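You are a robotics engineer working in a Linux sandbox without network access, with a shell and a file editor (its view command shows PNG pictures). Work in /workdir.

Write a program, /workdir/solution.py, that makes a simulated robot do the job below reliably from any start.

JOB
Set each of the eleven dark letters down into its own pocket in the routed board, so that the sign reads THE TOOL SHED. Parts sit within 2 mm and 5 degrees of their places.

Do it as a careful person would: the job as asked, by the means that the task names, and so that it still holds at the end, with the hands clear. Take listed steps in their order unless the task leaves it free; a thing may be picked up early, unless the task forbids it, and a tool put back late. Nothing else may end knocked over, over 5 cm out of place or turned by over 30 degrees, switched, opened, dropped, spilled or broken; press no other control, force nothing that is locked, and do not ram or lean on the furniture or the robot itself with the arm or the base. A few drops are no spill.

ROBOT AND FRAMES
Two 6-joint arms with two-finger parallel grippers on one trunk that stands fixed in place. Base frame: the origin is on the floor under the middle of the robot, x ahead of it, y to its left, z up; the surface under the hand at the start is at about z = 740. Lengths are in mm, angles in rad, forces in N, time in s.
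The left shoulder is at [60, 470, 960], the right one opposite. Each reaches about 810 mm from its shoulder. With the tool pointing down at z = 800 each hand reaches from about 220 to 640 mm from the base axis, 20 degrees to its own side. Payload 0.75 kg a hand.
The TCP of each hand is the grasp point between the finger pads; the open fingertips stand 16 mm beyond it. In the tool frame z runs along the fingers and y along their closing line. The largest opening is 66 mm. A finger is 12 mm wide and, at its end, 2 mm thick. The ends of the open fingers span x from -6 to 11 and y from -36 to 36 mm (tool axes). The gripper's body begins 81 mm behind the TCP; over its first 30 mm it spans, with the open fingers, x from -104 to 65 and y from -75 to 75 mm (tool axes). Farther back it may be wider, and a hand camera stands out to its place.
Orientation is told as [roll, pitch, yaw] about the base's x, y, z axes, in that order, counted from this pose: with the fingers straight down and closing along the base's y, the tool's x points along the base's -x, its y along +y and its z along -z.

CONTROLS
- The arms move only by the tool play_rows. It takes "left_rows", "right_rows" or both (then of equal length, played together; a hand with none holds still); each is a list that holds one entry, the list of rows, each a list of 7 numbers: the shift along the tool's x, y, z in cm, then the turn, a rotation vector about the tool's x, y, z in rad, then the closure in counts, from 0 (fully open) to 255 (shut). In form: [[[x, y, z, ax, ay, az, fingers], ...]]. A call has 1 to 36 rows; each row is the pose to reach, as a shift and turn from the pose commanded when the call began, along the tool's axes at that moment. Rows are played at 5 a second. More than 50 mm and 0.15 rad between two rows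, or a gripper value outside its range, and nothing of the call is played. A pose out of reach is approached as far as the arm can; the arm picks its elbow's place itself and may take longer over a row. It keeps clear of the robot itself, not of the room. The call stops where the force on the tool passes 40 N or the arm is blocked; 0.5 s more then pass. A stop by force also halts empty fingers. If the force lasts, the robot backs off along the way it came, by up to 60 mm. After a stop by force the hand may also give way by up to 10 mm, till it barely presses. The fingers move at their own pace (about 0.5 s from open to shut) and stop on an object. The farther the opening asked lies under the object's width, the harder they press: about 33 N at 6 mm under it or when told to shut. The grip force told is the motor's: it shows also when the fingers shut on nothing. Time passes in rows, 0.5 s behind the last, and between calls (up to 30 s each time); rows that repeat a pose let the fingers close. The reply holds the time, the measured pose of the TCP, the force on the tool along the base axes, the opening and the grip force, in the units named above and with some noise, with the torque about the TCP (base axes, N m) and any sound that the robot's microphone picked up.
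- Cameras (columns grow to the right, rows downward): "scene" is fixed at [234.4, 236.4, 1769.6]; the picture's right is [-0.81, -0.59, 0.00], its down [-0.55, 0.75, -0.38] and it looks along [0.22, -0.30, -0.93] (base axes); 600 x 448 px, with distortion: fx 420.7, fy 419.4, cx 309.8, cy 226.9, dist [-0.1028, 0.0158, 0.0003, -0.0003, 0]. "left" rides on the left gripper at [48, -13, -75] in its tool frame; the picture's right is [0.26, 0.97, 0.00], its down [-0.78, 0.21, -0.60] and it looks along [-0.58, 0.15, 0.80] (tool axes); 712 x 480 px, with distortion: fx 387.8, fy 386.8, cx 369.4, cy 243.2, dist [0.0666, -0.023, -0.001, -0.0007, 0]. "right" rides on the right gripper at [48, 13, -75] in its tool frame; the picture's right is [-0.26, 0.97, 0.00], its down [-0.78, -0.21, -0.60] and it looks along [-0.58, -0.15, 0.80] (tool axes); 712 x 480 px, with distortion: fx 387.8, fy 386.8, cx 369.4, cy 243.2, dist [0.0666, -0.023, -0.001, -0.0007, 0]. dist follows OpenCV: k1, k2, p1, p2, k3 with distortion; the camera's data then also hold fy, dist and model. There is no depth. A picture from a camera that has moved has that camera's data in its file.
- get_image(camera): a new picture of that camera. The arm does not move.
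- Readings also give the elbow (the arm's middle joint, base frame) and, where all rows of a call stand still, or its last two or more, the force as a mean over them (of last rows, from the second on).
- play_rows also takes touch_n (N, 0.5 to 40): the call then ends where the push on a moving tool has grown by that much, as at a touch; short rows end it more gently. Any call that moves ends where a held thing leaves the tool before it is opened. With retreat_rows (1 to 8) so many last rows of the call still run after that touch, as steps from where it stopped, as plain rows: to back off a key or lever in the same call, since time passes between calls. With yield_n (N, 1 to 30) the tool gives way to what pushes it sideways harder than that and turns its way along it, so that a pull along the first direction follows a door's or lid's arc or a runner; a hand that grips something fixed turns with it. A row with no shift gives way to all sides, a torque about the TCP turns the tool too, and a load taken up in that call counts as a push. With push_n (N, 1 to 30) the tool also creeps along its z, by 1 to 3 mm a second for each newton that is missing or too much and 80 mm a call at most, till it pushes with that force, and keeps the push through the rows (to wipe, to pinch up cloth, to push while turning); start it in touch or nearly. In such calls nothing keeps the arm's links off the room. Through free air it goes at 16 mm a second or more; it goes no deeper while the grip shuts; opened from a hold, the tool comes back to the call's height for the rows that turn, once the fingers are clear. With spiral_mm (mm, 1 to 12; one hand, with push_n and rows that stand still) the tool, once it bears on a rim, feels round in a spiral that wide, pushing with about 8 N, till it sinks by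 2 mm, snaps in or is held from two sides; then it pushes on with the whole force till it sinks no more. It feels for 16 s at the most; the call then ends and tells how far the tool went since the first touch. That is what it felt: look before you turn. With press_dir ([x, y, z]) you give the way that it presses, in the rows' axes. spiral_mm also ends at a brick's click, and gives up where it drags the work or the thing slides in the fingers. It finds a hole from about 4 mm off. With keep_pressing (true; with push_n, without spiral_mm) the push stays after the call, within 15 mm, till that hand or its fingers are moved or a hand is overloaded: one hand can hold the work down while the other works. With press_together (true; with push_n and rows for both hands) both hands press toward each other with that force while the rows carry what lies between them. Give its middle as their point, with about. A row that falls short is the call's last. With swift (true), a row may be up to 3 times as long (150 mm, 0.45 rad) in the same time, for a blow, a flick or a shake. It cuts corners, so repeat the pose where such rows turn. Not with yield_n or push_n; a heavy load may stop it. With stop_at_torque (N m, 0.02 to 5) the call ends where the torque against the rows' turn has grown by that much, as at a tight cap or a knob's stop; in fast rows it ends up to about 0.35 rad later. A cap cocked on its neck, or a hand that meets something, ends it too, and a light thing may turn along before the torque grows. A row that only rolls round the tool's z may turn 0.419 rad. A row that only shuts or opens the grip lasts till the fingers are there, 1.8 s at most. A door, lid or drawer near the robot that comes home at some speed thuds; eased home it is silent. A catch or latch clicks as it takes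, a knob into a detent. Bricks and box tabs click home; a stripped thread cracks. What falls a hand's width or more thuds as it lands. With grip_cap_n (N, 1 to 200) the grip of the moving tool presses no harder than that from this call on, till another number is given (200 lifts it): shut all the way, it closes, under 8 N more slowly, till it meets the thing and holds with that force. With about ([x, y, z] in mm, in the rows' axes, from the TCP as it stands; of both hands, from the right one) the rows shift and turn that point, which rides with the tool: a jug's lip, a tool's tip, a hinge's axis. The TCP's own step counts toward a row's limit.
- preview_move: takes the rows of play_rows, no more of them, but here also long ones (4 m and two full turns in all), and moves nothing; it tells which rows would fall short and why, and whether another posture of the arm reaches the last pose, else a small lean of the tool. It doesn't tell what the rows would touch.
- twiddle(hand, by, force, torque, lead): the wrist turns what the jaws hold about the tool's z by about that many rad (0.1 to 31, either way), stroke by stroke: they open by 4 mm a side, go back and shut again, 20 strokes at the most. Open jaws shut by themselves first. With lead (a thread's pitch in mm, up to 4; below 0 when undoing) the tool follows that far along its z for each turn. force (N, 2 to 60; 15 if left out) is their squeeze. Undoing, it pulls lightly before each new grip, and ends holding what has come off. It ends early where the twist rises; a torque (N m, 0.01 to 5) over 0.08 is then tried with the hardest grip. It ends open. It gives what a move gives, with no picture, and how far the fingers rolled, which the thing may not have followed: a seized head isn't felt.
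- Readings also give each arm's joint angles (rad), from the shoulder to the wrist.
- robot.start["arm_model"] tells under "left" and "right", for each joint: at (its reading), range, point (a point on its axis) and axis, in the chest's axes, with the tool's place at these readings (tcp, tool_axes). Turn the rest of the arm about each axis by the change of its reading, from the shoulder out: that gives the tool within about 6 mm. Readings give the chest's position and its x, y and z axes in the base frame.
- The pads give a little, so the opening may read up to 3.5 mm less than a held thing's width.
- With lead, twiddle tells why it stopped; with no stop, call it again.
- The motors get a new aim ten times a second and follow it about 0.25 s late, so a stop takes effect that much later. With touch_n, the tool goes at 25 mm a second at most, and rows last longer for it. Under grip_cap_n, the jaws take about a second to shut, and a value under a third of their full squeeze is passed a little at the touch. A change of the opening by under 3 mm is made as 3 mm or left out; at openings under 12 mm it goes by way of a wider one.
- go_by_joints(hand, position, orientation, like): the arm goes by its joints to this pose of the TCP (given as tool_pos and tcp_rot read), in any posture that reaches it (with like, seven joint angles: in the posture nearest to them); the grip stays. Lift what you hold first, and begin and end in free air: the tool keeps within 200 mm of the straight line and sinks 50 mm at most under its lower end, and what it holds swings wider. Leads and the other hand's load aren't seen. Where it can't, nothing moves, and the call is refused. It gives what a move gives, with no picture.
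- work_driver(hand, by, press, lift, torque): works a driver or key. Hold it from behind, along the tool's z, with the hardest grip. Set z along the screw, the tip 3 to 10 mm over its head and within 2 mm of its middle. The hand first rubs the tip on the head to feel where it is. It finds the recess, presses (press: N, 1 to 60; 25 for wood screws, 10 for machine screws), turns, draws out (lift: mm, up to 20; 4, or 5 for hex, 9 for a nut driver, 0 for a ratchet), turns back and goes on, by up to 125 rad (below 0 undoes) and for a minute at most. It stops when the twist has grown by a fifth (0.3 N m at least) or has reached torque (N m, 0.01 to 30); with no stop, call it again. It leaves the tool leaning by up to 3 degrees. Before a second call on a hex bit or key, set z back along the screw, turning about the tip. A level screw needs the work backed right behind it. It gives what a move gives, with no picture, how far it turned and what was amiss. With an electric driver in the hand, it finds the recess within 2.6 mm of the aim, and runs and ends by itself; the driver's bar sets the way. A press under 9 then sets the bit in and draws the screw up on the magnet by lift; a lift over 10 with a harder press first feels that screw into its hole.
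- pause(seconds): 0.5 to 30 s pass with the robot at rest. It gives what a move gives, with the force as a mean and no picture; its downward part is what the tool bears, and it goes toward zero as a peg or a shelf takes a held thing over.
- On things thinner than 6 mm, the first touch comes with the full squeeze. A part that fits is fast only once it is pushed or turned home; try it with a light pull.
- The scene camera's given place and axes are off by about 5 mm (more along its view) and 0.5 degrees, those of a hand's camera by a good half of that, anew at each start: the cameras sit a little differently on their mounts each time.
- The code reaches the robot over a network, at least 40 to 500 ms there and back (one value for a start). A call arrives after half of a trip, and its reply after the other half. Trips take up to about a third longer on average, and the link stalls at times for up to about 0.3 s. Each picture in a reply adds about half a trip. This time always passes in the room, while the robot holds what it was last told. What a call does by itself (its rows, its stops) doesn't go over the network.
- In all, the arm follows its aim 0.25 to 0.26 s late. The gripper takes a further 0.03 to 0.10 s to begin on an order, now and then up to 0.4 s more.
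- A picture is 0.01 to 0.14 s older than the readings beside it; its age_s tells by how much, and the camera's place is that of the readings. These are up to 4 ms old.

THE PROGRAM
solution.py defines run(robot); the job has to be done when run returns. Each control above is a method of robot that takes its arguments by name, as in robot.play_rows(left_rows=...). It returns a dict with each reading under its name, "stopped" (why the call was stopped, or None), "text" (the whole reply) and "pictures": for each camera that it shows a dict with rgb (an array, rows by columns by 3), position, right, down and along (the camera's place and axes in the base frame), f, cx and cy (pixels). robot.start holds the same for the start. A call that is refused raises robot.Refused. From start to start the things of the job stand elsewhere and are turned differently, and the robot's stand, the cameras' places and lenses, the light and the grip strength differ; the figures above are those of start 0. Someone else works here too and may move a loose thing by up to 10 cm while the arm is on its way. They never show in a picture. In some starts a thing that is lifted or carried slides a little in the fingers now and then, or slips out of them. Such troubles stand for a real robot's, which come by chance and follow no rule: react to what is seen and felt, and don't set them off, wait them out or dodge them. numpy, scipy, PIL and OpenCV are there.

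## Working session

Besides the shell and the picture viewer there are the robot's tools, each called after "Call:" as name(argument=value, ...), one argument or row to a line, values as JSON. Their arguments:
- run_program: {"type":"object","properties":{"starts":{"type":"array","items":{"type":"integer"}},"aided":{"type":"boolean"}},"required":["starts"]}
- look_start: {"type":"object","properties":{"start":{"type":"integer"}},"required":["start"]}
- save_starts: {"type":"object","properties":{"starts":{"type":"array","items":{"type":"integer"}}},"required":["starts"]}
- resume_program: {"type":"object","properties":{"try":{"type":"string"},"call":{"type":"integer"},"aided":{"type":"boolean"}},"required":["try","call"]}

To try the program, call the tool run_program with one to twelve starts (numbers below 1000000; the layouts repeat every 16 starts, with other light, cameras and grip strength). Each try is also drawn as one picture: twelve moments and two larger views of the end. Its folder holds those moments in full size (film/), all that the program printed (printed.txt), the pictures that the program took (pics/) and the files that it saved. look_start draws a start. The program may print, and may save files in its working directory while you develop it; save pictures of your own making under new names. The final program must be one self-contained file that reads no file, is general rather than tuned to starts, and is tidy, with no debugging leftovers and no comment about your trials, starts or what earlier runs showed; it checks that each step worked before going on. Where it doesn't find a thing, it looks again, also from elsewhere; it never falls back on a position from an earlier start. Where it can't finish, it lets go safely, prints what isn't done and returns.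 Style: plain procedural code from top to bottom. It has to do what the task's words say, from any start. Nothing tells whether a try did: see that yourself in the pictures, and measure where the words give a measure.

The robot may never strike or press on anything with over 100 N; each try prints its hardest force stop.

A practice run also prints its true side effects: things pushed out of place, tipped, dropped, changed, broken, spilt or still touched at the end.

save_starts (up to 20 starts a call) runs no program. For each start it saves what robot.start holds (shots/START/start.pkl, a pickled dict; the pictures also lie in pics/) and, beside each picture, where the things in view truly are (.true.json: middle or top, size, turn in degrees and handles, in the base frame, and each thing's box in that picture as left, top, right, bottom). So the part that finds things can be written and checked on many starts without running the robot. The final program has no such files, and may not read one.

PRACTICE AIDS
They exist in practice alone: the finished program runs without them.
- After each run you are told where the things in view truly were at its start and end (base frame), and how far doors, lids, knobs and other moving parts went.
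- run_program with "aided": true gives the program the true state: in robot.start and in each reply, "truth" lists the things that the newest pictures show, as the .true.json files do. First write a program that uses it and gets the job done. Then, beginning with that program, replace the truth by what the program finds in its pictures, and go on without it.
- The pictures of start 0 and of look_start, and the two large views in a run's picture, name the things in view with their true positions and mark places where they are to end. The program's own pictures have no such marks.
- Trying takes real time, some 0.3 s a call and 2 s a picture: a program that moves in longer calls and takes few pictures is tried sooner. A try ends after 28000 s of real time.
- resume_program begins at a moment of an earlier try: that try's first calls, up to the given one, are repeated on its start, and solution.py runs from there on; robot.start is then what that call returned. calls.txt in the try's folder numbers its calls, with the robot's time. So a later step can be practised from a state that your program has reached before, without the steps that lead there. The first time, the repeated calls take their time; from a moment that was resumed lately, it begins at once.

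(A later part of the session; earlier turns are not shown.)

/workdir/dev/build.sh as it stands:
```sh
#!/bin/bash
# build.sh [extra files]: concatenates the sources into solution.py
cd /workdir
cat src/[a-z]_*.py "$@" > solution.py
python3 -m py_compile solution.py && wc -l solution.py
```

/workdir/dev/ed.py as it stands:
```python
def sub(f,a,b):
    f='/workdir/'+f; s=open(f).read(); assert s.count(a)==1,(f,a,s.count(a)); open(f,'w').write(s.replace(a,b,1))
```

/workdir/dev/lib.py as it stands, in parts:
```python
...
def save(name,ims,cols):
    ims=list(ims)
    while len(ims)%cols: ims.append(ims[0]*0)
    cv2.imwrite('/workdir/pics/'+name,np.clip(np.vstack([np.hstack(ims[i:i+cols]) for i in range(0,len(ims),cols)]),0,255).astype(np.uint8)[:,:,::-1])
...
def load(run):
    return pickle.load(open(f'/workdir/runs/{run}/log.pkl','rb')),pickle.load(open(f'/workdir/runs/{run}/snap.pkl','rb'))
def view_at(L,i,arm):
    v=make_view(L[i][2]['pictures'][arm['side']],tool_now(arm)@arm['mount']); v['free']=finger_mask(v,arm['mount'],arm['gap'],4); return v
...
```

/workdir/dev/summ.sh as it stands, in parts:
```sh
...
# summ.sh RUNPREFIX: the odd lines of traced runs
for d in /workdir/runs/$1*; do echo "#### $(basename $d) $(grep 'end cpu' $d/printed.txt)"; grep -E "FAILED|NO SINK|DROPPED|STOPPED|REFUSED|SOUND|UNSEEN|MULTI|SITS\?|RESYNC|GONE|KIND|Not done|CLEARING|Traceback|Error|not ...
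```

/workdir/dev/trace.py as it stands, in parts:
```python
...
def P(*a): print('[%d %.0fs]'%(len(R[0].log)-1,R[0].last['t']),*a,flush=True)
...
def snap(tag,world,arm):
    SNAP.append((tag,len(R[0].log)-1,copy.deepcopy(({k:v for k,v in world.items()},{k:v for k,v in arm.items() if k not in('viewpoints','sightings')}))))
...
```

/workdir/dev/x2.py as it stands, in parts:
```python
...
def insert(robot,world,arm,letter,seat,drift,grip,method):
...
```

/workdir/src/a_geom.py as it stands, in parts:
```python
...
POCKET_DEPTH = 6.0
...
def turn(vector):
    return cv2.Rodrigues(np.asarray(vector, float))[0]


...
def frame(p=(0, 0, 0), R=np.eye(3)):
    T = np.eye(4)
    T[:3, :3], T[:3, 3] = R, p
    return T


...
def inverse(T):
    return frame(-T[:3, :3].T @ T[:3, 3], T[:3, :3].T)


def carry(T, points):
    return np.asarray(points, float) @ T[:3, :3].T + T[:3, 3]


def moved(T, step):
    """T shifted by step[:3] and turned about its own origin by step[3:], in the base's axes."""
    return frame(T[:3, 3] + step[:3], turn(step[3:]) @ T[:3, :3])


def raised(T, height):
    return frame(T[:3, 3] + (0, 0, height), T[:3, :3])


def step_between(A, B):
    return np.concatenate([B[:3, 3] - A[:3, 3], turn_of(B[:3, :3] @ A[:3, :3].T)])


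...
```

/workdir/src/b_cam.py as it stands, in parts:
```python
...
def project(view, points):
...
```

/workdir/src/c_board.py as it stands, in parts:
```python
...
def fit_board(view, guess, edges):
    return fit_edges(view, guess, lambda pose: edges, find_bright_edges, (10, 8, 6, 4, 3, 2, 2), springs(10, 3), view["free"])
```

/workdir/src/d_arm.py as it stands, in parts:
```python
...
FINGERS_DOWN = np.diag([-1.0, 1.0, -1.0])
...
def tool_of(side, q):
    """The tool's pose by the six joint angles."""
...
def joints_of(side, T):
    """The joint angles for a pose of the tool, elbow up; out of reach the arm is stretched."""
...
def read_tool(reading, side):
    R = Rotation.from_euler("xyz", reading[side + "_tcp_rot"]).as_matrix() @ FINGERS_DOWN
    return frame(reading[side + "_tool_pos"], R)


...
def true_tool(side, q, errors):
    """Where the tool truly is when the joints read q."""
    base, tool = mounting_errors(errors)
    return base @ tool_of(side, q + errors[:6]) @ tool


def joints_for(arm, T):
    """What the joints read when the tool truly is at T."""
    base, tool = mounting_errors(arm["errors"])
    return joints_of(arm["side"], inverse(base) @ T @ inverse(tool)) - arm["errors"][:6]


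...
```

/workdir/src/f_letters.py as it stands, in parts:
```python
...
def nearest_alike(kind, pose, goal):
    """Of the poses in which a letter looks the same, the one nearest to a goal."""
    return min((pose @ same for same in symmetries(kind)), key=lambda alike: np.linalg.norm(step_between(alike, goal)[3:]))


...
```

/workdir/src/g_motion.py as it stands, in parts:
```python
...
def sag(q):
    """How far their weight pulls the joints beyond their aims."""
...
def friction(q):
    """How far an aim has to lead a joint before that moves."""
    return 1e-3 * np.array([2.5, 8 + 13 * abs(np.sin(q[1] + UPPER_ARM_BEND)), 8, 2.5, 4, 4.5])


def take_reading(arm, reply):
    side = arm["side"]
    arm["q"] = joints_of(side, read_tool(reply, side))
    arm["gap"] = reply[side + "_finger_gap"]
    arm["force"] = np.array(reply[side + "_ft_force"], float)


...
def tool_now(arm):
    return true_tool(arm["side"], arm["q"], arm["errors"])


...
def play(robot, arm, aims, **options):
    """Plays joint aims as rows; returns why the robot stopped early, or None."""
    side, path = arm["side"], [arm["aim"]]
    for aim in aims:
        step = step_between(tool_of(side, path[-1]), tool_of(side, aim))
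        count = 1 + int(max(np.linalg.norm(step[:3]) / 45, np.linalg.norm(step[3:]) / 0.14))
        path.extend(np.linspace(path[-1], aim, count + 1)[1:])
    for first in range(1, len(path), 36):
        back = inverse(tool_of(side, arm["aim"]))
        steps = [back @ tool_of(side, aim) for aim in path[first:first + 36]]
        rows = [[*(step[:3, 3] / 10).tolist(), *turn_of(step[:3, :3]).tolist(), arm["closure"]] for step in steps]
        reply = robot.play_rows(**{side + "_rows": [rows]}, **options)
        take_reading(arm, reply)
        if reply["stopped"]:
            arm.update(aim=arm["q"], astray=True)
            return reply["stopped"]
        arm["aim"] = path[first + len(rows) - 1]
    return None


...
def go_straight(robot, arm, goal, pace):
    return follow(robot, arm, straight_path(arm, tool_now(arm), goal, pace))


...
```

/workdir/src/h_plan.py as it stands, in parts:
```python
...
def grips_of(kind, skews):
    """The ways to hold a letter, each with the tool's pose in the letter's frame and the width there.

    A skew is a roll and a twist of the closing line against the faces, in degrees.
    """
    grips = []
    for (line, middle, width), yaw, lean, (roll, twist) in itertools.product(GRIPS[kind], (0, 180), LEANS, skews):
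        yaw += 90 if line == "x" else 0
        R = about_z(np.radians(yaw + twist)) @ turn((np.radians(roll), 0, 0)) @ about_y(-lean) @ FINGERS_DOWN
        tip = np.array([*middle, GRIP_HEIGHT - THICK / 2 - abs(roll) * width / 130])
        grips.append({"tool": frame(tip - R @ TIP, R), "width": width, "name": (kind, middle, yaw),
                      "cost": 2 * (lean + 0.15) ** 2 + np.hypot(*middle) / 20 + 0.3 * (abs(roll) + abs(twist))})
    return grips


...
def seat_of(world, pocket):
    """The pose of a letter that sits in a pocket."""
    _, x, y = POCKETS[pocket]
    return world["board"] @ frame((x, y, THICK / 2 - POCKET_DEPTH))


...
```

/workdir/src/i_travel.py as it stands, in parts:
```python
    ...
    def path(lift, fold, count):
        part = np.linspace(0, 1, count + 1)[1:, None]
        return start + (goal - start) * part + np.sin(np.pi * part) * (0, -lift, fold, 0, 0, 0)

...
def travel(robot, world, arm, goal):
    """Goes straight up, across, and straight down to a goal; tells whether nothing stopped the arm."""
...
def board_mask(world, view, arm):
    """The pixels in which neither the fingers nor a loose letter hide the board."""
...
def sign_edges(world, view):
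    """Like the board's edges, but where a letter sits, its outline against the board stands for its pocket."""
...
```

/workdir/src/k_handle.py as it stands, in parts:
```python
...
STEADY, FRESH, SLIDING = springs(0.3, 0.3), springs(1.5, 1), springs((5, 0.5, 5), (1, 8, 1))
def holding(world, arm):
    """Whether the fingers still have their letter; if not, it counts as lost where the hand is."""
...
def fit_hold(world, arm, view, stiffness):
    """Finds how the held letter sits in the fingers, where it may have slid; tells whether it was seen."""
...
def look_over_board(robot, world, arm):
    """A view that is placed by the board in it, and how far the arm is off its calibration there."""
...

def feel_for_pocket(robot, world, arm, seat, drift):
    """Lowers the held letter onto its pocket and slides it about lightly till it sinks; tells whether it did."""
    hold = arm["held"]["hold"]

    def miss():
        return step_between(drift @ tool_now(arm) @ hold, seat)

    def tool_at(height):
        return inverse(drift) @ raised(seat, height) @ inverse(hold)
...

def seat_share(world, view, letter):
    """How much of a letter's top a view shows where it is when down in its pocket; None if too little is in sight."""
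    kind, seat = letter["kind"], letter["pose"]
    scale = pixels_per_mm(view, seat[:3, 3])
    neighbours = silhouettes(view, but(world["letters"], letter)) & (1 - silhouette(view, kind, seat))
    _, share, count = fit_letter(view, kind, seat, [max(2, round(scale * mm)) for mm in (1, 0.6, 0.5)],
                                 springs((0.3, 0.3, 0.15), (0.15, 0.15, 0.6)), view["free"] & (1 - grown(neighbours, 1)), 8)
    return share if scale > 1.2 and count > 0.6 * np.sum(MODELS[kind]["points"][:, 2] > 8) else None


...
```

```bash
cd /workdir && for s in 17 21 22; do echo "## $s"; grep -E "== pocket|sank|NO SINK|hold " runs/017_start$s/printed.txt | sed -E 's/ +/ /g' | cut -c1-330; done | head -90
```

```text
## 17
[62 108s] == pocket 0 T 2 ('left', '(496.6 357.5 749.0 y172 t0.1)', ((0, 0), 180), 46, 'lean 8', 'cost 1.6', 'direct') 0.1s
[68 116s] hold ['0.79/107', '0.79/107'] [-0.01 0.34 -0.42] [ 0.26 -0.38 -0.04] TRUE t d[ 0.1 -0.5 0.6] y172.0 t1
[70 120s] hold ['0.37/73', '0.79/73'] [-0.67 -0.1 4.31] [-0.07 0.57 0.14] TRUE t d[ 0.1 -0.3 0.5] y-90.0 t1
[73 124s] sank 3 0.2,0.3,9.2 -0.7,0.7,3.1 0.1,0.0,-0.3 rot [0.11 0.14 0.01]
[77 128s] == pocket 1 H 2 ('left', '(413.5 279.9 748.8 y45 t0.1)', ((0, 0), 270), 32, 'lean 12', 'cost 1.7', 'direct') 0.3s
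[85 141s] hold ['0.74/145', '0.74/145'] [ 0.42 0.23 -0.51] [-0.41 0.49 -0.16] TRUE h d[ 0.6 -0.7 0.7] y-136.0 t0
[87 146s] hold ['0.45/102', '0.63/122'] [-1.25 -0.01 3.86] [ 0.39 -3.78 0.26] TRUE h d[ 0.9 -0.2 1.8] y90.0 t0
[93 153s] sank 6 0.2,-0.5,6.8 0.4,0.0,8.5 -0.5,-0.6,4.7 -0.7,-0.4,3.7 -1.3,-0.3,2.0 -0.4,-0.3,0.4 rot [-0.15 0.13 -0.22]
[97 157s] == pocket 2 E 2 ('left', '(558.4 260.6 749.1 y-123 t0.1)', ((-2, 0), 180), 46, 'lean 20', 'cost 2.7', 'direct') 0.1s
[104 171s] hold ['0.68/173', '0.68/173'] [-0.79 0.27 1.74] [ 0.33 -0.26 0.16] TRUE e d[ 0.7 -0.4 0.9] y-123.0 t0
[106 174s] hold ['0.34/95', '0.68/105'] [-1.96 0.26 4.2 ] [-0.33 -5.23 -0.24] TRUE e d[ 0.3 -0.5 0.7] y-90.0 t3
[115 184s] sank 9 0.1,0.9,6.2 -0.5,0.4,6.9 -0.3,-0.2,8.5 1.5,-0.7,7.0 1.4,-0.9,5.2 1.3,-0.9,5.2 -1.0,0.6,2.7 -1.0,0.5,2.5 -1.1,0.3,-0.4 rot [-0.41 -0.79 -0.19]
[119 187s] == pocket 3 T 1 ('right', '(540.1 -277.1 749.0 y-84 t0.1)', ((0, 0), 0), 46, 'lean 36', 'cost 4.6', 'direct') 0.0s
[127 201s] hold ['0.88/72', '0.88/72'] [ 0.26 -0.47 -0.82] [0.08 0.11 0.19] TRUE t d[-0.4 0.4 -0.8] y-85.0 t1
[129 204s] hold ['0.87/53', '0.89/52'] [-0.07 0.05 0.07] [-0.04 -0.04 0.03] TRUE t d[ 0.6 0. -1.6] y-90.0 t0
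[149 226s] NO SINK 20 2.4,1.6,14.6 -0.6,-0.8,6.8 -0.5,-0.6,6.8 -0.6,0.1,6.4 -0.4,0.6,7.7 1.8,0.2,7.2 2.1,0.7,7.2 2.1,0.6,7.0 1.7,0.3,6.9 -1.4,-1.0,4.0 -1.4,-1.0,3.9 0.2,0.1,6.9 0.8,0.3,6.7 -1.4,-1.2,3.4 0.1,-0.0,6.1 0.2,-0.0,6.1 0.2,0.1,6.0 0.2,0.1,6.0 -0.9,-0.0,4.4 -0.2,0.1,4.7 rot [-0.04 -0.72 0.13]
[151 228s] hold ['0.84/58', '0.85/71'] [ 0.01 0.01 -0.01] [-0.04 -0.11 -0.01] TRUE t d[-0.3 -0.6 -1.4] y-90.0 t1
[160 238s] sank 9 1.4,0.6,13.1 -0.7,-0.6,4.9 -0.0,0.1,7.9 1.0,0.9,7.0 0.9,0.9,6.9 0.8,0.8,6.7 -0.8,-0.7,2.4 -0.6,-0.8,1.3 -0.4,-0.6,1.2 rot [ 0.47 -0.05 -0.21]
[164 242s] == pocket 4 O 2 ('right', '(689.3 -365.2 748.7 y45 t0.1)', ((0, 0), 180), 46, 'lean 28', 'cost 3.0', 'direct') 0.2s
[171 252s] hold ['0.60/147', '0.60/147'] [0.15 0.02 0.08] [-0.13 0.39 0.94] TRUE o d[-0.5 0.2 -0.4] y-135.0 t0
[173 256s] hold ['0.60/117', '0.61/117'] [ 0.01 0.06 -0.19] [-0.03 0.01 -0.16] TRUE o d[-0.8 -0.7 -0.1] y-90.0 t0
[189 275s] NO SINK 16 -0.1,0.6,9.0 0.4,0.6,6.2 0.4,0.7,6.1 0.5,0.7,6.1 0.4,0.7,6.1 0.3,0.7,6.1 0.3,0.6,6.1 0.2,0.4,6.1 0.1,0.3,6.1 -0.5,-0.1,6.1 -0.5,-0.2,6.2 -0.5,-0.2,6.1 -0.5,-0.3,6.0 -0.2,-0.4,5.6 -0.0,-0.4,5.5 0.2,-0.4,5.3 rot [ 0.51 -0.29 0.06]
[191 277s] hold ['0.60/111', '0.61/110'] [ 0.04 -0.01 -0.08] [-0.06 -0.01 -0.13] TRUE o d[-1.1 -0.6 -1. ] y-90.0 t1
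[198 284s] sank 7 -0.3,0.9,11.7 -0.0,0.9,9.9 0.8,0.1,8.8 0.5,-0.0,8.3 -0.1,-0.2,3.5 -0.2,-0.2,2.6 0.2,-0.1,0.6 rot [ 0.41 -0.05 -0.17]
[202 288s] == pocket 5 O 1 ('left', '(670.8 289.6 748.8 y138 t0.1)', ((0, 0), 0), 46, 'lean 20', 'cost 1.9', 'STAGE (342.0 4.0 749.0 y90 t0.0)') 1.1s
[211 309s] hold ['0.73/128', '0.73/128'] [-0.61 0.25 1.02] [ 0.49 0.1 -0.3 ] TRUE o d[ 0.7 -0.6 0.9] y-90.0 t1
[216 315s] == pocket 5 O 1 ('right', '(341.7 2.9 749.0 y90 t0.0)', ((0, 0), 180), 46, 'lean 16', 'cost 1.9', 'direct') 0.1s
[223 328s] hold ['0.66/155', '0.66/155'] [-0.4 -0.11 0.88] [0.1 1.46 0.19] TRUE o d[0.1 0.2 1. ] y-90.0 t0
[225 331s] hold ['0.61/96', '0.61/96'] [-0.08 -0.02 0.3 ] [-0.11 0.06 0.03] TRUE o d[-0.4 -0.4 0.9] y-90.0 t1
[239 346s] sank 14 -0.9,-0.7,7.9 0.6,-0.1,9.0 -0.3,1.4,7.9 -1.6,-0.2,5.7 -0.8,-0.7,6.8 2.8,2.0,8.5 2.0,0.6,5.6 1.8,0.5,5.6 1.2,0.2,5.6 -0.3,-0.8,4.4 -0.2,-0.7,4.4 -0.5,-0.7,2.8 -0.4,-0.7,2.6 -0.3,-0.6,0.7 rot [ 0.84 -0.91 -0.01]
[243 350s] == pocket 6 L 1 ('left', '(403.8 387.0 748.9 y100 t0.1)', ((-11.5, 0), 180), 46, 'lean 12', 'cost 1.8', 'STAGE (342.0 4.0 749.0 y-90 t0.0)') 1.1s
[253 371s] hold ['0.80/104', '0.80/103'] [-0.23 -0.07 0.21] [ 0.4 -0.78 0.5 ] TRUE l d[ 0.4 -0.4 -0.8] y-90.0 t0
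[258 378s] == pocket 6 L 1 ('right', '(342.5 2.9 749.0 y-90 t0.0)', ((-11.5, 0), 0), 46, 'lean 16', 'cost 2.3', 'direct') 0.1s
[265 391s] hold ['0.87/96', '0.87/96'] [ 0.3 -0.08 -0.09] [-0.38 -0. -0.23] TRUE l d[0.5 0.4 0.4] y-90.0 t0
[267 394s] hold ['0.77/67', '0.79/67'] [ 0.02 -0.07 -0.14] [-0.03 -0.07 -0.07] TRUE l d[-0.9 -1.2 -0.5] y-90.0 t0
[270 398s] sank 3 0.1,-0.3,8.3 0.1,-0.4,3.1 1.0,1.0,0.1 rot [-0.05 -0.1 0.05]
[274 402s] == pocket 7 S 1 ('right', '(460.9 -273.9 748.9 y95 t0.2)', ((0, 0), 180), 46, 'lean 32', 'cost 4.1', 'direct') 0.1s
[280 410s] hold ['0.70/146', '0.70/146'] [ 0.05 -0.12 0.09] [-0.03 0.53 -0.02] TRUE s d[-1. -0.4 0.3] y-84.0 t1
[282 414s] hold ['0.61/106', '0.66/100'] [-0.58 0.43 0.78] [ 0.01 -0.06 -0.22] TRUE s d[-0.7 -1. -1.5] y-90.0 t2
[301 435s] NO SINK 19 2.1,2.0,12.0 0.1,-0.6,9.1 -0.0,-0.7,6.7 0.5,-0.4,7.2 1.9,2.2,7.4 1.9,1.7,6.9 1.3,1.4,7.1 -0.0,0.2,6.3 -0.2,0.0,6.2 -0.3,0.0,6.2 -0.4,-0.1,6.2 -0.6,-0.3,6.2 -0.5,-0.4,6.5 -0.5,-0.3,6.4 -0.5,-0.3,6.3 -0.0,-0.5,5.9 0.2,-0.3,5.7 0.4,-0.6,5.1 0.5,-0.7,4.9 rot [ 0.13 -0.31 -0.17]
[303 437s] hold ['0.62/107', '0.64/106'] [ 0.14 -0.33 -0.07] [-0.11 0.03 -0.08] TRUE s d[-0.4 -0. -0.6] y-90.0 t2
[323 459s] NO SINK 20 1.7,3.9,16.8 0.1,0.9,9.7 -0.7,-1.4,6.7 1.4,0.2,10.0 -1.2,-0.2,6.6 1.1,1.9,7.2 1.6,2.3,6.9 1.1,1.8,6.9 -0.5,-1.2,4.0 -0.4,-1.1,4.1 -0.1,-0.6,6.3 0.2,-0.5,6.6 0.5,-0.4,7.2 0.6,-0.1,7.7 0.7,0.1,7.2 -0.5,0.3,6.3 -0.5,0.4,6.4 -0.4,0.2,6.3 -0.4,0.2,6.3 -0.3,0.3,6.3 rot [ 0.62 -0.43 -0.2 ]
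[325 461s] hold ['0.68/100', '0.70/99'] [-0.01 0.04 -0.01] [ 0.06 -0.04 -0.09] TRUE s d[-0.1 -0.5 -0.5] y-90.0 t2
[332 469s] sank 7 0.5,-0.4,10.5 0.4,-0.2,8.1 0.8,0.3,3.7 0.8,0.3,3.6 0.5,0.3,2.7 0.5,0.5,2.0 1.1,1.4,2.1 rot [ 0.67 -0.2 -0.07]
[336 473s] == pocket 8 H 1 ('right', '(574.1 -369.6 749.3 y32 t0.2)', ((0, 0), 90), 32, 'lean 28', 'cost 2.8', 'direct') 0.2s
[343 487s] hold ['0.76/111', '0.76/111'] [-0.48 -0.15 0.7 ] [-0.03 -0.01 0.33] TRUE h d[-0.3 -0.1 0.5] y32.0 t1
[345 491s] hold ['0.73/82', '0.75/80'] [ 0.03 -0.1 -0.02] [ 0.12 0.07 -0.16] TRUE h d[0. 0.4 0.2] y90.0 t0
[349 496s] sank 4 0.9,1.0,10.9 -0.5,0.2,7.8 -0.5,-0.5,3.8 0.2,-0.4,0.7 rot [-0.16 0.12 -0.11]
[353 499s] == pocket 9 E 1 ('right', '(464.4 -375.7 748.7 y-26 t0.2)', ((-2, 0), 0), 46, 'lean 16', 'cost 1.9', 'direct') 0.1s
[359 512s] hold ['0.80/152', '0.64/154'] [-0.87 -0.2 0.01] [-0.1 0.72 -0.24] TRUE e d[-1. -0.2 1. ] y-26.0 t1
[361 516s] hold ['0.83/94', '0.84/94'] [-0.13 -0.04 -0.03] [-0.18 0.03 0.03] TRUE e d[1.1 0.3 0.4] y-90.0 t1
[370 526s] sank 9 0.6,1.5,10.6 -1.3,-0.4,5.5 0.3,0.6,9.6 -0.2,-1.7,6.5 0.2,0.2,8.8 2.5,2.2,8.2 -0.7,-0.6,2.2 -0.6,-0.1,1.9 -0.3,0.2,-0.3 rot [ 0.57 -0.67 0.06]
[374 530s] == pocket 10 D 1 ('right', '(618.9 -269.3 748.7 y-154 t0.2)', ((-5, 0), 180), 46, 'lean 16', 'cost 2.5', 'direct') 0.1s
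[380 540s] hold ['0.10/137', '0.63/129'] [-3.17 -0.37 -0.13] [-0.92 0.45 -0.31] TRUE d d[-1.7 -0.5 1.2] y-153.0 t1
[382 543s] hold ['0.70/97', '0.71/97'] [ 0.18 0.22 -0.32] [ 0.2 -0.13 0.03] TRUE d d[-0.1 -0.4 0.1] y-90.0 t1
[394 556s] sank 12 0.7,0.8,10.4 0.6,1.2,9.7 -1.2,-0.4,6.9 -1.2,-1.2,6.2 0.6,-0.3,8.1 2.0,1.3,6.1 1.8,1.6,5.3 1.5,1.4,5.3 0.4,0.6,5.2 -1.5,-0.8,3.0 -1.3,-0.9,2.6 -1.2,-0.9,0.7 rot [ 0.64 -0.41 0.01]
## 21
[71 121s] == pocket 0 T 2 ('left', '(619.7 320.4 749.2 y169 t0.0)', ((0, -5), 270), 9, 'lean 8', 'cost 2.5', 'direct') 0.1s
[77 132s] hold ['0.90/87', '0.70/89'] [-0.29 -0.13 -0.07] [ 0.01 0.29 -0.28] TRUE t d[ 0.9 -0.2 -0. ] y168.0 t0
[80 142s] hold ['0.64/44', '0.92/54'] [ 0.43 -0.65 -4.08] [-0.56 -4.7 0.08] TRUE t d[-0.3 -0.6 -5.3] y-90.0 t1
[96 162s] NO SINK 16 0.3,0.3,9.1 -0.2,0.3,6.0 -0.1,0.2,5.9 0.1,0.0,5.8 0.2,0.0,5.8 0.2,0.0,5.7 0.2,0.0,5.7 0.2,0.0,5.7 0.2,0.0,5.7 0.2,0.1,5.6 0.3,0.1,5.6 0.3,0.1,5.5 0.1,0.2,5.5 0.1,0.2,5.5 0.1,0.2,5.5 0.1,0.1,5.5 rot [-0.03 -0.4 0.02]
[98 163s] hold ['0.83/33', '0.75/37'] [ 0.07 -0.03 0.07] [-0. -0.03 0.04] TRUE t d[ 0.6 -0.7 -4.3] y-90.0 t2
[118 185s] NO SINK 20 1.2,-0.1,11.1 2.7,0.0,11.0 2.0,0.3,9.9 1.7,0.2,9.4 -0.2,0.4,8.6 -1.1,0.3,5.9 -0.8,0.1,5.7 -0.3,0.3,5.2 0.0,0.3,5.1 0.4,0.0,5.3 0.4,0.0,5.3 0.5,0.0,5.3 0.5,-0.1,5.3 0.5,0.0,5.2 0.6,0.1,5.0 0.6,0.2,4.7 0.7,0.2,4.6 0.7,0.2,4.6 0.6,0.3,4.6 0.6,0.3,4.5 rot [ 0.17 -0.23 0.17]
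[120 187s] hold ['0.82/32', '0.88/33'] [0.14 0.01 0.12] [-0.03 -0.04 0.01] TRUE t d[-0.5 -0.7 -4.9] y-90.0 t0
[138 208s] NO SINK 18 -1.8,-0.1,10.4 0.7,0.3,8.3 0.4,0.3,7.6 0.1,0.7,4.4 1.7,-0.3,4.5 1.7,-0.3,4.4 1.7,-0.1,4.4 1.7,-0.2,4.4 1.5,-0.1,4.5 1.3,-0.0,4.5 1.1,0.1,4.5 1.0,0.1,4.5 0.9,0.1,4.5 0.8,0.1,4.5 0.4,0.2,4.5 0.4,0.2,4.4 0.4,0.2,4.4 0.3,0.1,4.5 rot [-0.33 -0.69 -0.05]
[140 211s] hold ['0.76/67', '0.73/87'] [-1. 0.64 3.03] [ 0.15 -0.61 -0.17] TRUE t d[-0.4 0.5 -1. ] y-90.0 t1
[145 217s] == pocket 0 T 2 ('left', '(342.9 137.5 749.0 y-89 t0.0)', ((0, 0), 180), 46, 'lean 8', 'cost 1.6', 'direct') 0.1s
[154 233s] hold ['0.79/90', '0.79/90'] [0.34 0.18 0.15] [0.39 0.34 0.1 ] TRUE t d[0.6 0.5 0.4] y-90.0 t0
[156 236s] hold ['0.85/58', '0.86/58'] [-0.04 -0.04 0.06] [ 0.05 -0.02 -0.04] TRUE t d[-0.2 -0. 0.7] y-90.0 t1
[168 249s] sank 12 -0.5,0.8,8.3 0.4,-0.6,8.3 0.8,0.2,8.1 -1.3,1.0,8.2 -0.1,-0.6,9.2 2.3,-0.6,6.2 2.9,-0.9,5.9 2.1,-1.1,5.3 2.0,-0.4,5.5 -0.4,0.5,3.3 -0.2,0.6,1.9 0.1,0.4,-0.7 rot [-0.74 -1.01 0.15]
[172 253s] == pocket 1 H 2 ('left', '(449.9 276.8 749.2 y95 t0.3)', ((0, 0), 270), 32, 'lean 12', 'cost 1.7', 'direct') 0.3s
[180 264s] hold ['0.73/150', '0.73/150'] [ 0.93 0.09 -0.9 ] [ 0.26 0.74 -0.17] TRUE h d[-0.6 0.5 0.2] y-85.0 t0
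[182 271s] hold ['0.54/92', '0.66/117'] [-0.76 0.1 1.21] [-0.29 -4.1 0.2 ] TRUE h d[ 0.3 -0.3 1.2] y90.0 t1
[196 287s] sank 14 -1.3,0.4,6.5 -1.0,0.5,7.0 -0.1,0.9,8.3 0.2,-0.3,9.5 1.3,-1.8,6.2 0.6,-0.3,4.0 0.7,-0.3,4.1 0.7,-0.3,4.0 0.7,-0.2,4.1 0.6,-0.1,3.9 0.5,-0.1,4.0 -1.3,0.6,2.0 -1.3,0.6,1.7 -1.0,0.4,-0.1 rot [-0.56 -0.85 0.07]
[200 291s] == pocket 2 E 2 ('left', '(547.2 255.7 748.7 y-109 t0.3)', ((-2, 0), 180), 46, 'lean 24', 'cost 2.7', 'direct') 0.1s
[207 305s] hold ['0.78/141', '0.78/141'] [ 0.42 0.17 -0.11] [ 0.31 -0.05 0.07] TRUE e d[-0.2 0.3 -0.2] y-110.0 t0
[209 308s] hold ['0.78/102', '0.79/102'] [-0.03 0.03 -0.01] [-0.05 -0.22 -0.02] TRUE e d[-0.5 0.1 -0. ] y-90.0 t1
[212 312s] sank 3 0.1,-0.2,8.5 0.3,0.2,1.6 0.7,-0.3,0.3 rot [-0. -0.32 -0.07]
[216 315s] == pocket 3 T 1 ('right', '(518.6 -321.7 749.1 y-70 t0.1)', ((0, 0), 0), 46, 'lean 32', 'cost 3.5', 'direct') 0.0s
[223 328s] hold ['0.85/101', '0.85/101'] [-0.12 -0.29 -0.65] [ 0.44 -0.97 0.65] TRUE t d[0.1 0.4 0.1] y-70.0 t1
[225 331s] hold ['0.81/68', '0.83/65'] [-0.04 0.06 -0.02] [-0.05 -0.08 0.11] TRUE t d[ 0.5 0. -1. ] y-90.0 t1
[235 342s] sank 10 0.9,1.0,9.9 0.2,0.7,8.1 0.2,-0.8,6.3 -1.7,-1.4,8.5 0.2,0.4,10.2 0.3,0.7,5.7 0.8,1.2,5.8 0.9,1.3,5.8 0.9,1.2,5.7 -0.8,-0.3,0.8 rot [ 0.4 -0.21 -0.11]
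[239 346s] == pocket 4 O 2 ('left', '(690.2 280.3 749.1 y140 t0.2)', ((0, 0), 0), 46, 'lean 28', 'cost 2.3', 'STAGE (344.6 -73.4 749.0 y90 t0.0)') 1.8s
[248 368s] hold ['0.66/134', '0.66/134'] [ 0.07 -0.13 -0.32] [-0.51 -0.68 0.98] TRUE o d[-0.6 0.1 -0.9] y-91.0 t0
[253 374s] == pocket 4 O 2 ('right', '(343.8 -72.2 749.0 y90 t0.0)', ((0, 0), 270), 32, 'lean 20', 'cost 2.2', 'direct') 0.2s
[260 387s] hold ['0.70/121', '0.70/121'] [-0.84 -0.04 0.63] [-0.12 -0.42 -0.23] TRUE o d[-0.5 0.2 0.3] y-90.0 t0
[262 394s] hold ['0.59/90', '0.60/89'] [-0.1 0.11 0.14] [ 0.04 0.11 -0.02] TRUE o d[ 0.4 -0. -0.4] y90.0 t1
[279 415s] NO SINK 17 1.1,1.3,10.4 0.1,-0.1,9.0 1.4,2.3,6.4 1.6,2.3,6.2 1.0,1.4,6.4 0.5,0.9,6.3 -0.5,0.3,6.0 -0.6,0.2,6.0 -0.7,-0.2,5.9 -0.7,-0.2,5.9 -0.6,-0.3,5.9 -0.6,-0.4,6.0 -0.6,-0.5,6.1 -0.2,-0.5,5.3 -0.1,-0.5,4.1 -0.1,-0.5,3.6 -0.1,-0.7,3.4 rot [ 0.57 -0.43 -0.25]
[281 416s] hold ['0.58/98', '0.59/97'] [ 0.02 0.01 -0.16] [-0.07 -0.03 0.04] TRUE o d[-0.4 -0.5 -0.7] y90.0 t1
```

```bash
cd /workdir/dev && cat > r10.py <<'EOF'
from lib import *
def leads(run):
    L,S=load(run); A={}; O=[]
    for i,(n,kw,r) in enumerate(L):
        if 'refused' in r: continue
        if n=='go_by_joints': A[kw['hand']]=frame(kw['position'],Rotation.from_euler('xyz',kw['orientation']).as_matrix()@FINGERS_DOWN)
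        if n=='play_rows':
            s='left' if 'left_rows' in kw else 'right'; rows=np.array(kw[s+'_rows'][0])
            A[s]=A[s]@frame(rows[-1,:3]*10,turn(rows[-1,3:6])); q=joints_of(s,read_tool(r,s)); a=joints_of(s,A[s])
            J=np.array([step_between(tool_of(s,q),tool_of(s,q+e)) for e in np.eye(6)*1e-5])/1e-5
            tau=J@np.r_[np.array(r[s+'_ft_force'])/1000,r[s+'_wrist_torque']]
            O.append((s,q,a,tau))
    return O
if __name__=='__main__':
  for run in ('017_start17','017_start21','017_start22'):
    O=leads(run)
    for s in ('left','right'):
        D=np.array([a-q+sag(q) for h,q,a,t in O if h==s]); T=np.array([t for h,q,a,t in O if h==s]); o=[]
        for j in range(6):
            k,b=np.polyfit(D[:,j],T[:,j],1); o.append('%.0f (r %.2f, 0 at %.1f)'%(-k,np.corrcoef(D[:,j],T[:,j])[0,1],-b/k*1000))
        print(run,s,o)
EOF
python3 r10.py
```

```text
017_start17 left ['52 (r -0.25, 0 at -0.0)', '66 (r -0.57, 0 at 1.8)', '272 (r -0.73, 0 at -0.2)', '6 (r -0.11, 0 at -3.8)', '-36 (r 0.11, 0 at 1.2)', '1 (r -0.10, 0 at 2.1)']
017_start17 right ['133 (r -0.32, 0 at 0.3)', '60 (r -0.41, 0 at -1.0)', '201 (r -0.53, 0 at -0.7)', '26 (r -0.34, 0 at 1.4)', '48 (r -0.13, 0 at 7.8)', '2 (r -0.22, 0 at -3.8)']
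017_start21 left ['97 (r -0.46, 0 at 0.3)', '99 (r -0.63, 0 at -5.3)', '267 (r -0.73, 0 at 1.1)', '27 (r -0.43, 0 at 1.6)', '47 (r -0.15, 0 at -3.4)', '-0 (r 0.04, 0 at 7.9)']
017_start21 right ['75 (r -0.27, 0 at -0.2)', '70 (r -0.46, 0 at -0.6)', '235 (r -0.66, 0 at 0.9)', '27 (r -0.46, 0 at -1.4)', '35 (r -0.12, 0 at 4.3)', '2 (r -0.22, 0 at -4.3)']
017_start22 left ['52 (r -0.22, 0 at 2.5)', '56 (r -0.42, 0 at -1.7)', '184 (r -0.46, 0 at 0.2)', '11 (r -0.18, 0 at -0.6)', '6 (r -0.02, 0 at -26.5)', '-1 (r 0.08, 0 at -14.1)']
017_start22 right ['113 (r -0.35, 0 at 0.5)', '82 (r -0.49, 0 at -3.3)', '276 (r -0.73, 0 at -2.2)', '32 (r -0.53, 0 at -0.6)', '21 (r -0.07, 0 at -1.5)', '1 (r -0.14, 0 at -7.4)']
```

```bash
cd /workdir && cat > dev/x5.py <<'EOF'

import pickle
np.set_printoptions(precision=1,suppress=True,linewidth=200)
def run(robot):
    S=pickle.load(open('/workdir/runs/017_start17/snap.pkl','rb'))
    world,arm=[x for t,i,x in S if t=='hold' and i==173][0]; hold=arm['held']['hold']; s=arm['side']
    seat=seat_of(world,4)@frame((-20,-33,0))
    seat=nearest_alike('O',seat,tool_now(arm)@hold)
    for variant in ('cart','q1'):
        go_straight(robot,arm,raised(seat,20)@inverse(hold),5)
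        go_straight(robot,arm,raised(seat,8)@inverse(hold),4); go_straight(robot,arm,raised(seat,8)@inverse(hold),4)
        q0=arm['q']; a0=arm['aim']; T0=tool_now(arm); print(variant,q0)
        for d in (0,3,6,9,12,16,20,25,30):
            a=a0+joints_for(arm,raised(T0,-d))-q0 if variant=='cart' else a0+np.array([0,d/560,0,0,0,0])
            play(robot,arm,[a]*2); r=robot.pause(seconds=0.5)
            print(d,'pos',step_between(seat,tool_now(arm)@hold)[:3],'dq',(arm['q']-q0)*1000,'lead',(a-arm['q']+sag(arm['q']))*1000,'F',r[s+'_ft_force'])
    J=np.array([step_between(tool_now(arm)@hold,true_tool(s,arm['q']+e,arm['errors'])@hold) for e in np.eye(6)*1e-5])/1e-5; print(J.T)
    go_straight(robot,arm,raised(seat,20)@inverse(hold),5)
EOF
dev/build.sh dev/x5.py
```

```text
1654 solution.py
```

Call:
resume_program(
  try="017_start17",
  call=173,
  aided=true,
)

```text
start 17: the program ran to its end; ended at 302 s after 43 calls; force stops 0; side effects: ws letter5 is still touched; picture: runs/018_start17/film.png
truly, at the start (base frame, mm): t-shaped letter middle [533.0, -281.0, 749.0], turned -85.0 degrees; h-shaped letter middle [407.0, 276.0, 749.0], turned -135.0 degrees; e-shaped letter middle [457.0, -379.0, 749.0], turned -27.0 degrees; t-shaped letter middle [490.0, 353.0, 749.0], turned 172.0 degrees; o-shaped letter middle [664.0, 285.0, 749.0], turned -42.0 degrees; o-shaped letter middle [682.0, -369.0, 749.0], turned -135.0 degrees; l-shaped letter middle [397.0, 383.0, 749.0], turned 100.0 degrees; s-shaped letter middle [454.0, -278.0, 749.0], turned -84.0 degrees; h-shaped letter middle [567.0, -373.0, 749.0], turned 32.0 degrees; e-shaped letter middle [552.0, 256.0, 749.0], turned -123.0 degrees; d-shaped letter middle [612.0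, -273.0, 749.0], turned -154.0 degrees; routed sign board middle [495.0, 0.0, 749.0], turned -90.0 degrees; leaflet middle [791.0, -67.0, 873.0], turned -95.0 degrees
truly, at the end (base frame, mm): t-shaped letter middle [532.0, -10.0, 761.0], turned -90.0 degrees; h-shaped letter middle [531.0, 100.0, 761.0], turned 90.0 degrees; e-shaped letter middle [457.0, -379.0, 749.0], turned -27.0 degrees; t-shaped letter middle [532.0, 143.0, 761.0], turned -90.0 degrees; o-shaped letter middle [664.0, 285.0, 749.0], turned -42.0 degrees; o-shaped letter middle [497.0, -36.0, 783.0], turned -89.0 degrees; l-shaped letter middle [397.0, 383.0, 749.0], turned 100.0 degrees; s-shaped letter middle [454.0, -278.0, 749.0], turned -84.0 degrees; h-shaped letter middle [567.0, -373.0, 749.0], turned 32.0 degrees; e-shaped letter middle [532.0, 56.0, 761.0], turned -90.0 degrees; d-shaped letter middle [612.0, -273.0, 749.0], turned -154.0 degrees; routed sign board middle [495.0, 0.0, 749.0], turned -90.0 degrees; leaflet middle [791.0, -67.0, 873.0], turned -95.0 degrees; radio module middle [463.0, 537.0, 758.0], turned -90.0 degrees; motor driver middle [463.0, 582.0, 760.0], turned -90.0 degrees; motor driver middle [517.0, 537.0, 760.0], turned -90.0 degrees
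cart [0.7 1.  1.  0.5 0.9 2. ]
0 pos [ 1.4 -0.2  8.9] dq [-2.3  1.5 -1.5  1.1  2.  -0.9] lead [-1.6 21.5 -4.9  0.7  0.4  3.7] F [-9.3, -6.1, 2.5]
3 pos [ 0.8 -0.2  6.4] dq [-2.6  6.6 -3.   4.3  2.2 -1.7] lead [-1.3 21.8 -3.4 -0.6 -4.6  1.3] F [-8.5, -6.0, 3.5]
6 pos [1.2 0.1 6.5] dq [-2.8  7.1 -3.5  6.3  0.6 -1.4] lead [-1.1 26.8 -3.1 -0.6 -7.7 -2.3] F [-8.3, -5.8, 7.3]
9 pos [2.2 0.6 6.7] dq [-3.5  7.  -2.2 10.6 -5.6 -1.6] lead [-0.4 32.5 -4.6 -3.  -6.2 -5.2] F [-8.4, -6.0, 8.5]
12 pos [2.8 1.5 6.8] dq [-3.7  9.6 -6.7 13.1 -5.7 -3.5] lead [ -0.3  35.5  -0.6  -3.5 -10.7  -6.5] F [-9.5, -8.1, 9.6]
16 pos [3.5 2.3 6.3] dq [ -4.1  11.   -5.4  19.6 -13.   -7.2] lead [ 0.1 41.8 -2.7 -7.3 -9.3 -7. ] F [-11.4, -9.7, 13.0]
20 pos [4.5 3.5 6. ] dq [ -4.   14.5  -9.5  23.8 -16.9 -10.5] lead [  0.   46.    0.5  -8.9 -11.3  -7.9] F [-11.1, -10.4, 15.2]
25 pos [5.8 4.4 5.6] dq [ -4.6  20.2 -18.6  25.5 -15.8 -12.6] lead [  0.6  50.2   8.   -7.4 -19.6 -10.9] F [-11.8, -11.7, 18.9]
30 pos [ 6.2  5.8 -0.7] dq [ -3.2  34.2 -22.7  31.3 -28.4 -14.3] lead [ -0.8  46.1  10.1  -9.8 -13.9 -14.3] F [-13.2, -10.7, 16.9]
q1 [0.7 1.  1.  0.5 0.9 2. ]
0 pos [ 1.5  1.  10. ] dq [-0.2  0.6 -1.3 -0.2  0.7  0.1] lead [ -4.8  23.3  -7.4   7.6   4.2 -16.2] F [-11.1, -8.0, 2.7]
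3 pos [1.4 0.9 7.3] dq [-2.1  8.5 -6.6  6.1  3.7 -9.8] lead [-2.9 20.8 -2.1  1.3  1.2 -6.3] F [-9.6, -6.8, 2.4]
6 pos [1.6 1.1 6.9] dq [ -2.2   8.7  -5.1   8.3   0.3 -13.7] lead [-2.8 25.9 -3.7 -0.9  4.6 -2.4] F [-2.6, -0.9, 3.7]
9 pos [0.5 0.1 1.9] dq [ -2.3  17.8  -7.3   7.    2.3 -13.6] lead [-2.6 22.2 -1.4  0.5  2.5 -2.5] F [-4.8, -3.8, 2.3]
12 pos [ 0.  -0.3 -0.3] dq [ -3.1  22.4  -9.1   8.9   4.2 -16.3] lead [-1.9 23.   0.4 -1.5  0.6  0.2] F [-12.4, -9.3, 5.3]
16 pos [ 0.5  0.2 -0.3] dq [ -3.4  25.7 -15.3   9.5   7.2 -17.7] lead [-1.6 26.8  6.6 -2.1 -2.5  1.6] F [-13.2, -9.9, 6.6]
20 pos [ 0.8  0.3 -0.7] dq [ -4.3  25.8 -12.8  14.4   2.7 -24.4] lead [-0.7 33.8  4.  -7.   2.1  8.3] F [3.3, 3.1, 10.6]
25 pos [ 1.   0.6 -0.7] dq [ -4.1  26.1 -13.   15.5   1.5 -19.5] lead [-0.9 42.5  4.3 -8.1  3.3  3.4] F [-12.6, -8.4, 12.7]
30 pos [ 1.2  0.7 -1. ] dq [ -5.6  32.4 -24.8  16.1  13.4 -18.2] lead [ 0.6 45.2 16.  -8.7 -8.7  2.2] F [-1.6, -2.5, 16.7]
[[-437.6 -161.3 -252.   -61.5 -202.1    3.8]
 [ 444.2 -118.6 -187.1  140.8  -71.8   -0.2]
 [   1.6 -617.1 -333.2   78.1  -35.5   -0.2]
 [   0.    -0.6   -0.6    0.7   -0.4   -0. ]
 [   0.     0.8    0.8    0.5    0.8    0.5]
 [   1.     0.     0.    -0.4    0.4   -0.9]]
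```

```bash
cd /workdir && python3 - <<'EOF'
import sys,re; sys.path.insert(0,'dev')
from ed import sub
s=open('src/k_handle.py').read()
i=s.index('def feel_for_pocket'); j=s.index('def seat_share')
s=s[:i]+'''def steering(arm, hold):
    """How the shoulder's lift and the wrist's joints turn to shift the held letter and to change its yaw."""
    here = tool_now(arm) @ hold
    slopes = np.array([step_between(here, true_tool(arm["side"], arm["q"] + nudge, arm["errors"]) @ hold)
                       for nudge in np.eye(6) * 1e-4]).T / 1e-4
    joints, ways, steer = [1, 3, 4, 5], [0, 1, 2, 5], np.zeros((6, 6))
    steer[np.ix_(joints, ways)] = np.linalg.inv(slopes[np.ix_(ways, joints)])
    return steer, -slopes[2, 1]


TUNE = [3.0, 12, 6]


def feel_for_pocket(robot, world, arm, seat, drift):
    """Lowers the held letter onto its pocket and circles it there till it sinks; tells whether it did.

    The shoulder presses, and the wrist steers, as it has the least friction. The circles shrink, which leaves
    its joints in the middle of their friction.
    """
    hold = arm["held"]["hold"]

    def offset():
        return step_between(seat, drift @ tool_now(arm) @ hold)

    for _ in range(3):
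        if go_straight(robot, arm, inverse(drift) @ raised(seat, POCKET_DEPTH + 3) @ inverse(hold), 4):
            return False
        if (np.abs(offset()[:3] - (0, 0, POCKET_DEPTH + 3)) < 2.5).all():
            break
    steer, lever = steering(arm, hold)
    aim, height = arm["q"] - sag(arm["q"]) + arm["bias"], offset()[2]
    for stroke in range(7):
        if height > POCKET_DEPTH + 8 or not holding(world, arm):
            return False
        change, q = steer @ ((0, 0, min(height, POCKET_DEPTH), 0, 0, 0) - offset()), arm["q"]
        aim[3:] += change[3:] * (0.5 if height < 3 else 1)
        aim[1] = (q + change - sag(q) + friction(q) + arm["bias"])[1] + TUNE[2] / lever
        radii = np.linspace(2, 0, 5) if height < 2.2 else np.append(np.linspace(TUNE[0] + 0.5 * stroke, 0.8, TUNE[1]), 0)
        circles = [radius * np.array([np.cos(k + 2 * stroke), np.sin(k + 2 * stroke), 0, 0, 0, 0.004 * np.sin(1.7 * k)])
                   for k, radius in enumerate(radii)]
        if play(robot, arm, [aim + steer @ circle * (0, 0, 0, 1, 1, 1) for circle in circles]):
            return False
        before, height = height, offset()[2]
        if height < 0.5 or (before - height < 0.6 and height < (2.2 if stroke < 4 else 3.5)):
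            return holding(world, arm)
    return False


'''+s[j:]
open('src/k_handle.py','w').write(s)
sub('src/g_motion.py','''    for aim in aims:
        step = step_between(tool_of(side, path[-1]), tool_of(side, aim))
        count = 1 + int(max(np.linalg.norm(step[:3]) / 45, np.linalg.norm(step[3:]) / 0.14))
        path.extend(np.linspace(path[-1], aim, count + 1)[1:])
''','''    for aim in aims:
        poses = [tool_of(side, q) for q in np.linspace(path[-1], aim, 5)]
        steps = 4 * np.array([step_between(a, b) for a, b in zip(poses, poses[1:])])
        count = 1 + int(max(np.linalg.norm(steps[:, :3], axis=1).max() / 45, np.linalg.norm(steps[:, 3:], axis=1).max() / 0.135))
        path.extend(np.linspace(path[-1], aim, count + 1)[1:])
''')
sub('src/h_plan.py','''"cost": 2 * (lean + 0.15) ** 2 + np.hypot(*middle) / 20 + 0.3 * (abs(roll) + abs(twist))})''','''"cost": 2 * (lean + 0.15) ** 2 + np.hypot(*middle) / 20 + 0.3 * (abs(roll) + abs(twist))
                      + 2 * (width < 10)})''')
EOF
cat > dev/x6.py <<'EOF'

VARS=[(3,12,6),(3.5,18,6),(3,18,3),(4.5,18,8)]; CNT=[0]
_feel=feel_for_pocket
def feel_for_pocket(robot,world,arm,seat,drift):
    rng=np.random.default_rng(CNT[0]); CNT[0]+=1; letter=arm['held']
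    for k in range(len(VARS)):
        v=(k+CNT[0])%len(VARS); TUNE[:]=VARS[v]
        if k:
            tool=seat@inverse(letter['hold']); go_straight(robot,arm,raised(tool_now(arm),30),6)
            travel(robot,world,arm,moved(raised(tool,45),np.r_[rng.uniform(-25,0),rng.uniform(-25,25),0,0,0,rng.uniform(-.1,.1)]))
            travel(robot,world,arm,raised(tool,24))
            if not holding(world,arm): return False
            view,d=look_over_board(robot,world,arm); fit_hold(world,arm,view,STEADY)
            if d is None: return False
            drift=d
        P('VAR',v,letter['kind']); r=_feel(robot,world,arm,seat,drift)
        if not holding(world,arm): return False
    return r
EOF
dev/build.sh dev/trace.py dev/x6.py
cd dev; cat > r11.py <<'EOF'
from lib import *
ims=[]
for run,i0 in (('017_start16',402),('017_start19',417),('017_start21',598),('017_start21',632)):
    L,S=load(run); t,i,(w,arm)=min(S,key=lambda s:abs(s[1]-i0)); print(t,i)
    take_reading(arm,L[i0-1][2]); v=view_at(L,i0,arm); vb=dict(v,free=board_mask(w,v,arm)); E=sign_edges(w,vb)
    b,s,c=fit_board(vb,w['board'],E); print(run,s,c,step_between(w['board'],b))
    im=np.clip(v['rgb']*(0.6+0.6*vb['free'][...,None]),0,255).astype(np.uint8)
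    for p in project(v,carry(b,E[0])): cv2.circle(im,(int(p[0]),int(p[1])),1,(0,255,0),-1)
    ims.append(im)
save('r11.png',ims,2)
EOF
python3 r11.py
```

```text
1785 solution.py
hold 402
017_start16 0.8025888796219545 68 [-0.59 -0.69 -0.08 -0.01 -0.    0.  ]
hold 417
017_start19 0.7494582147554142 70 [-0.83 -0.67 -0.31 -0.01 -0.    0.  ]
hold 598
017_start21 0.8169086129730346 59 [-0.43  0.7   0.89 -0.02 -0.02  0.01]
hold 617Traceback (most recent call last):
  File "/workdir/dev/r11.py", line 5, in <module>
    take_reading(arm,L[i0-1][2]); v=view_at(L,i0,arm); vb=dict(v,free=board_mask(w,v,arm)); E=sign_edges(w,vb)
                                    ~~~~~~~^^^^^^^^^^
  File "/workdir/dev/lib.py", line 29, in view_at
    v=make_view(L[i][2]['pictures'][arm['side']],tool_now(arm)@arm['mount']); v['free']=finger_mask(v,arm['mount'],arm['gap'],4); return v
                ~~~~~~~~~~~~~~~~~~~^^^^^^^^^^^^^
KeyError: 'right'
```

View /workdir/pics/r11.png

```text
The path /workdir/pics/r11.png does not exist. Please provide a valid path.
```

```bash
cd /workdir/dev; sed -i "s/,('017_start21',632))/,('017_start19',436))/" r11.py; python3 r11.py
```

```text
hold 402
017_start16 0.8025888796219545 68 [-0.59 -0.69 -0.08 -0.01 -0.    0.  ]
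hold 417
017_start19 0.7494582147554142 70 [-0.83 -0.67 -0.31 -0.01 -0.    0.  ]
hold 598
017_start21 0.8169086129730346 59 [-0.43  0.7   0.89 -0.02 -0.02  0.01]
hold 436
017_start19 0.8750603408404881 161 [-0.42 -0.21 -0.02 -0.   -0.    0.  ]
```

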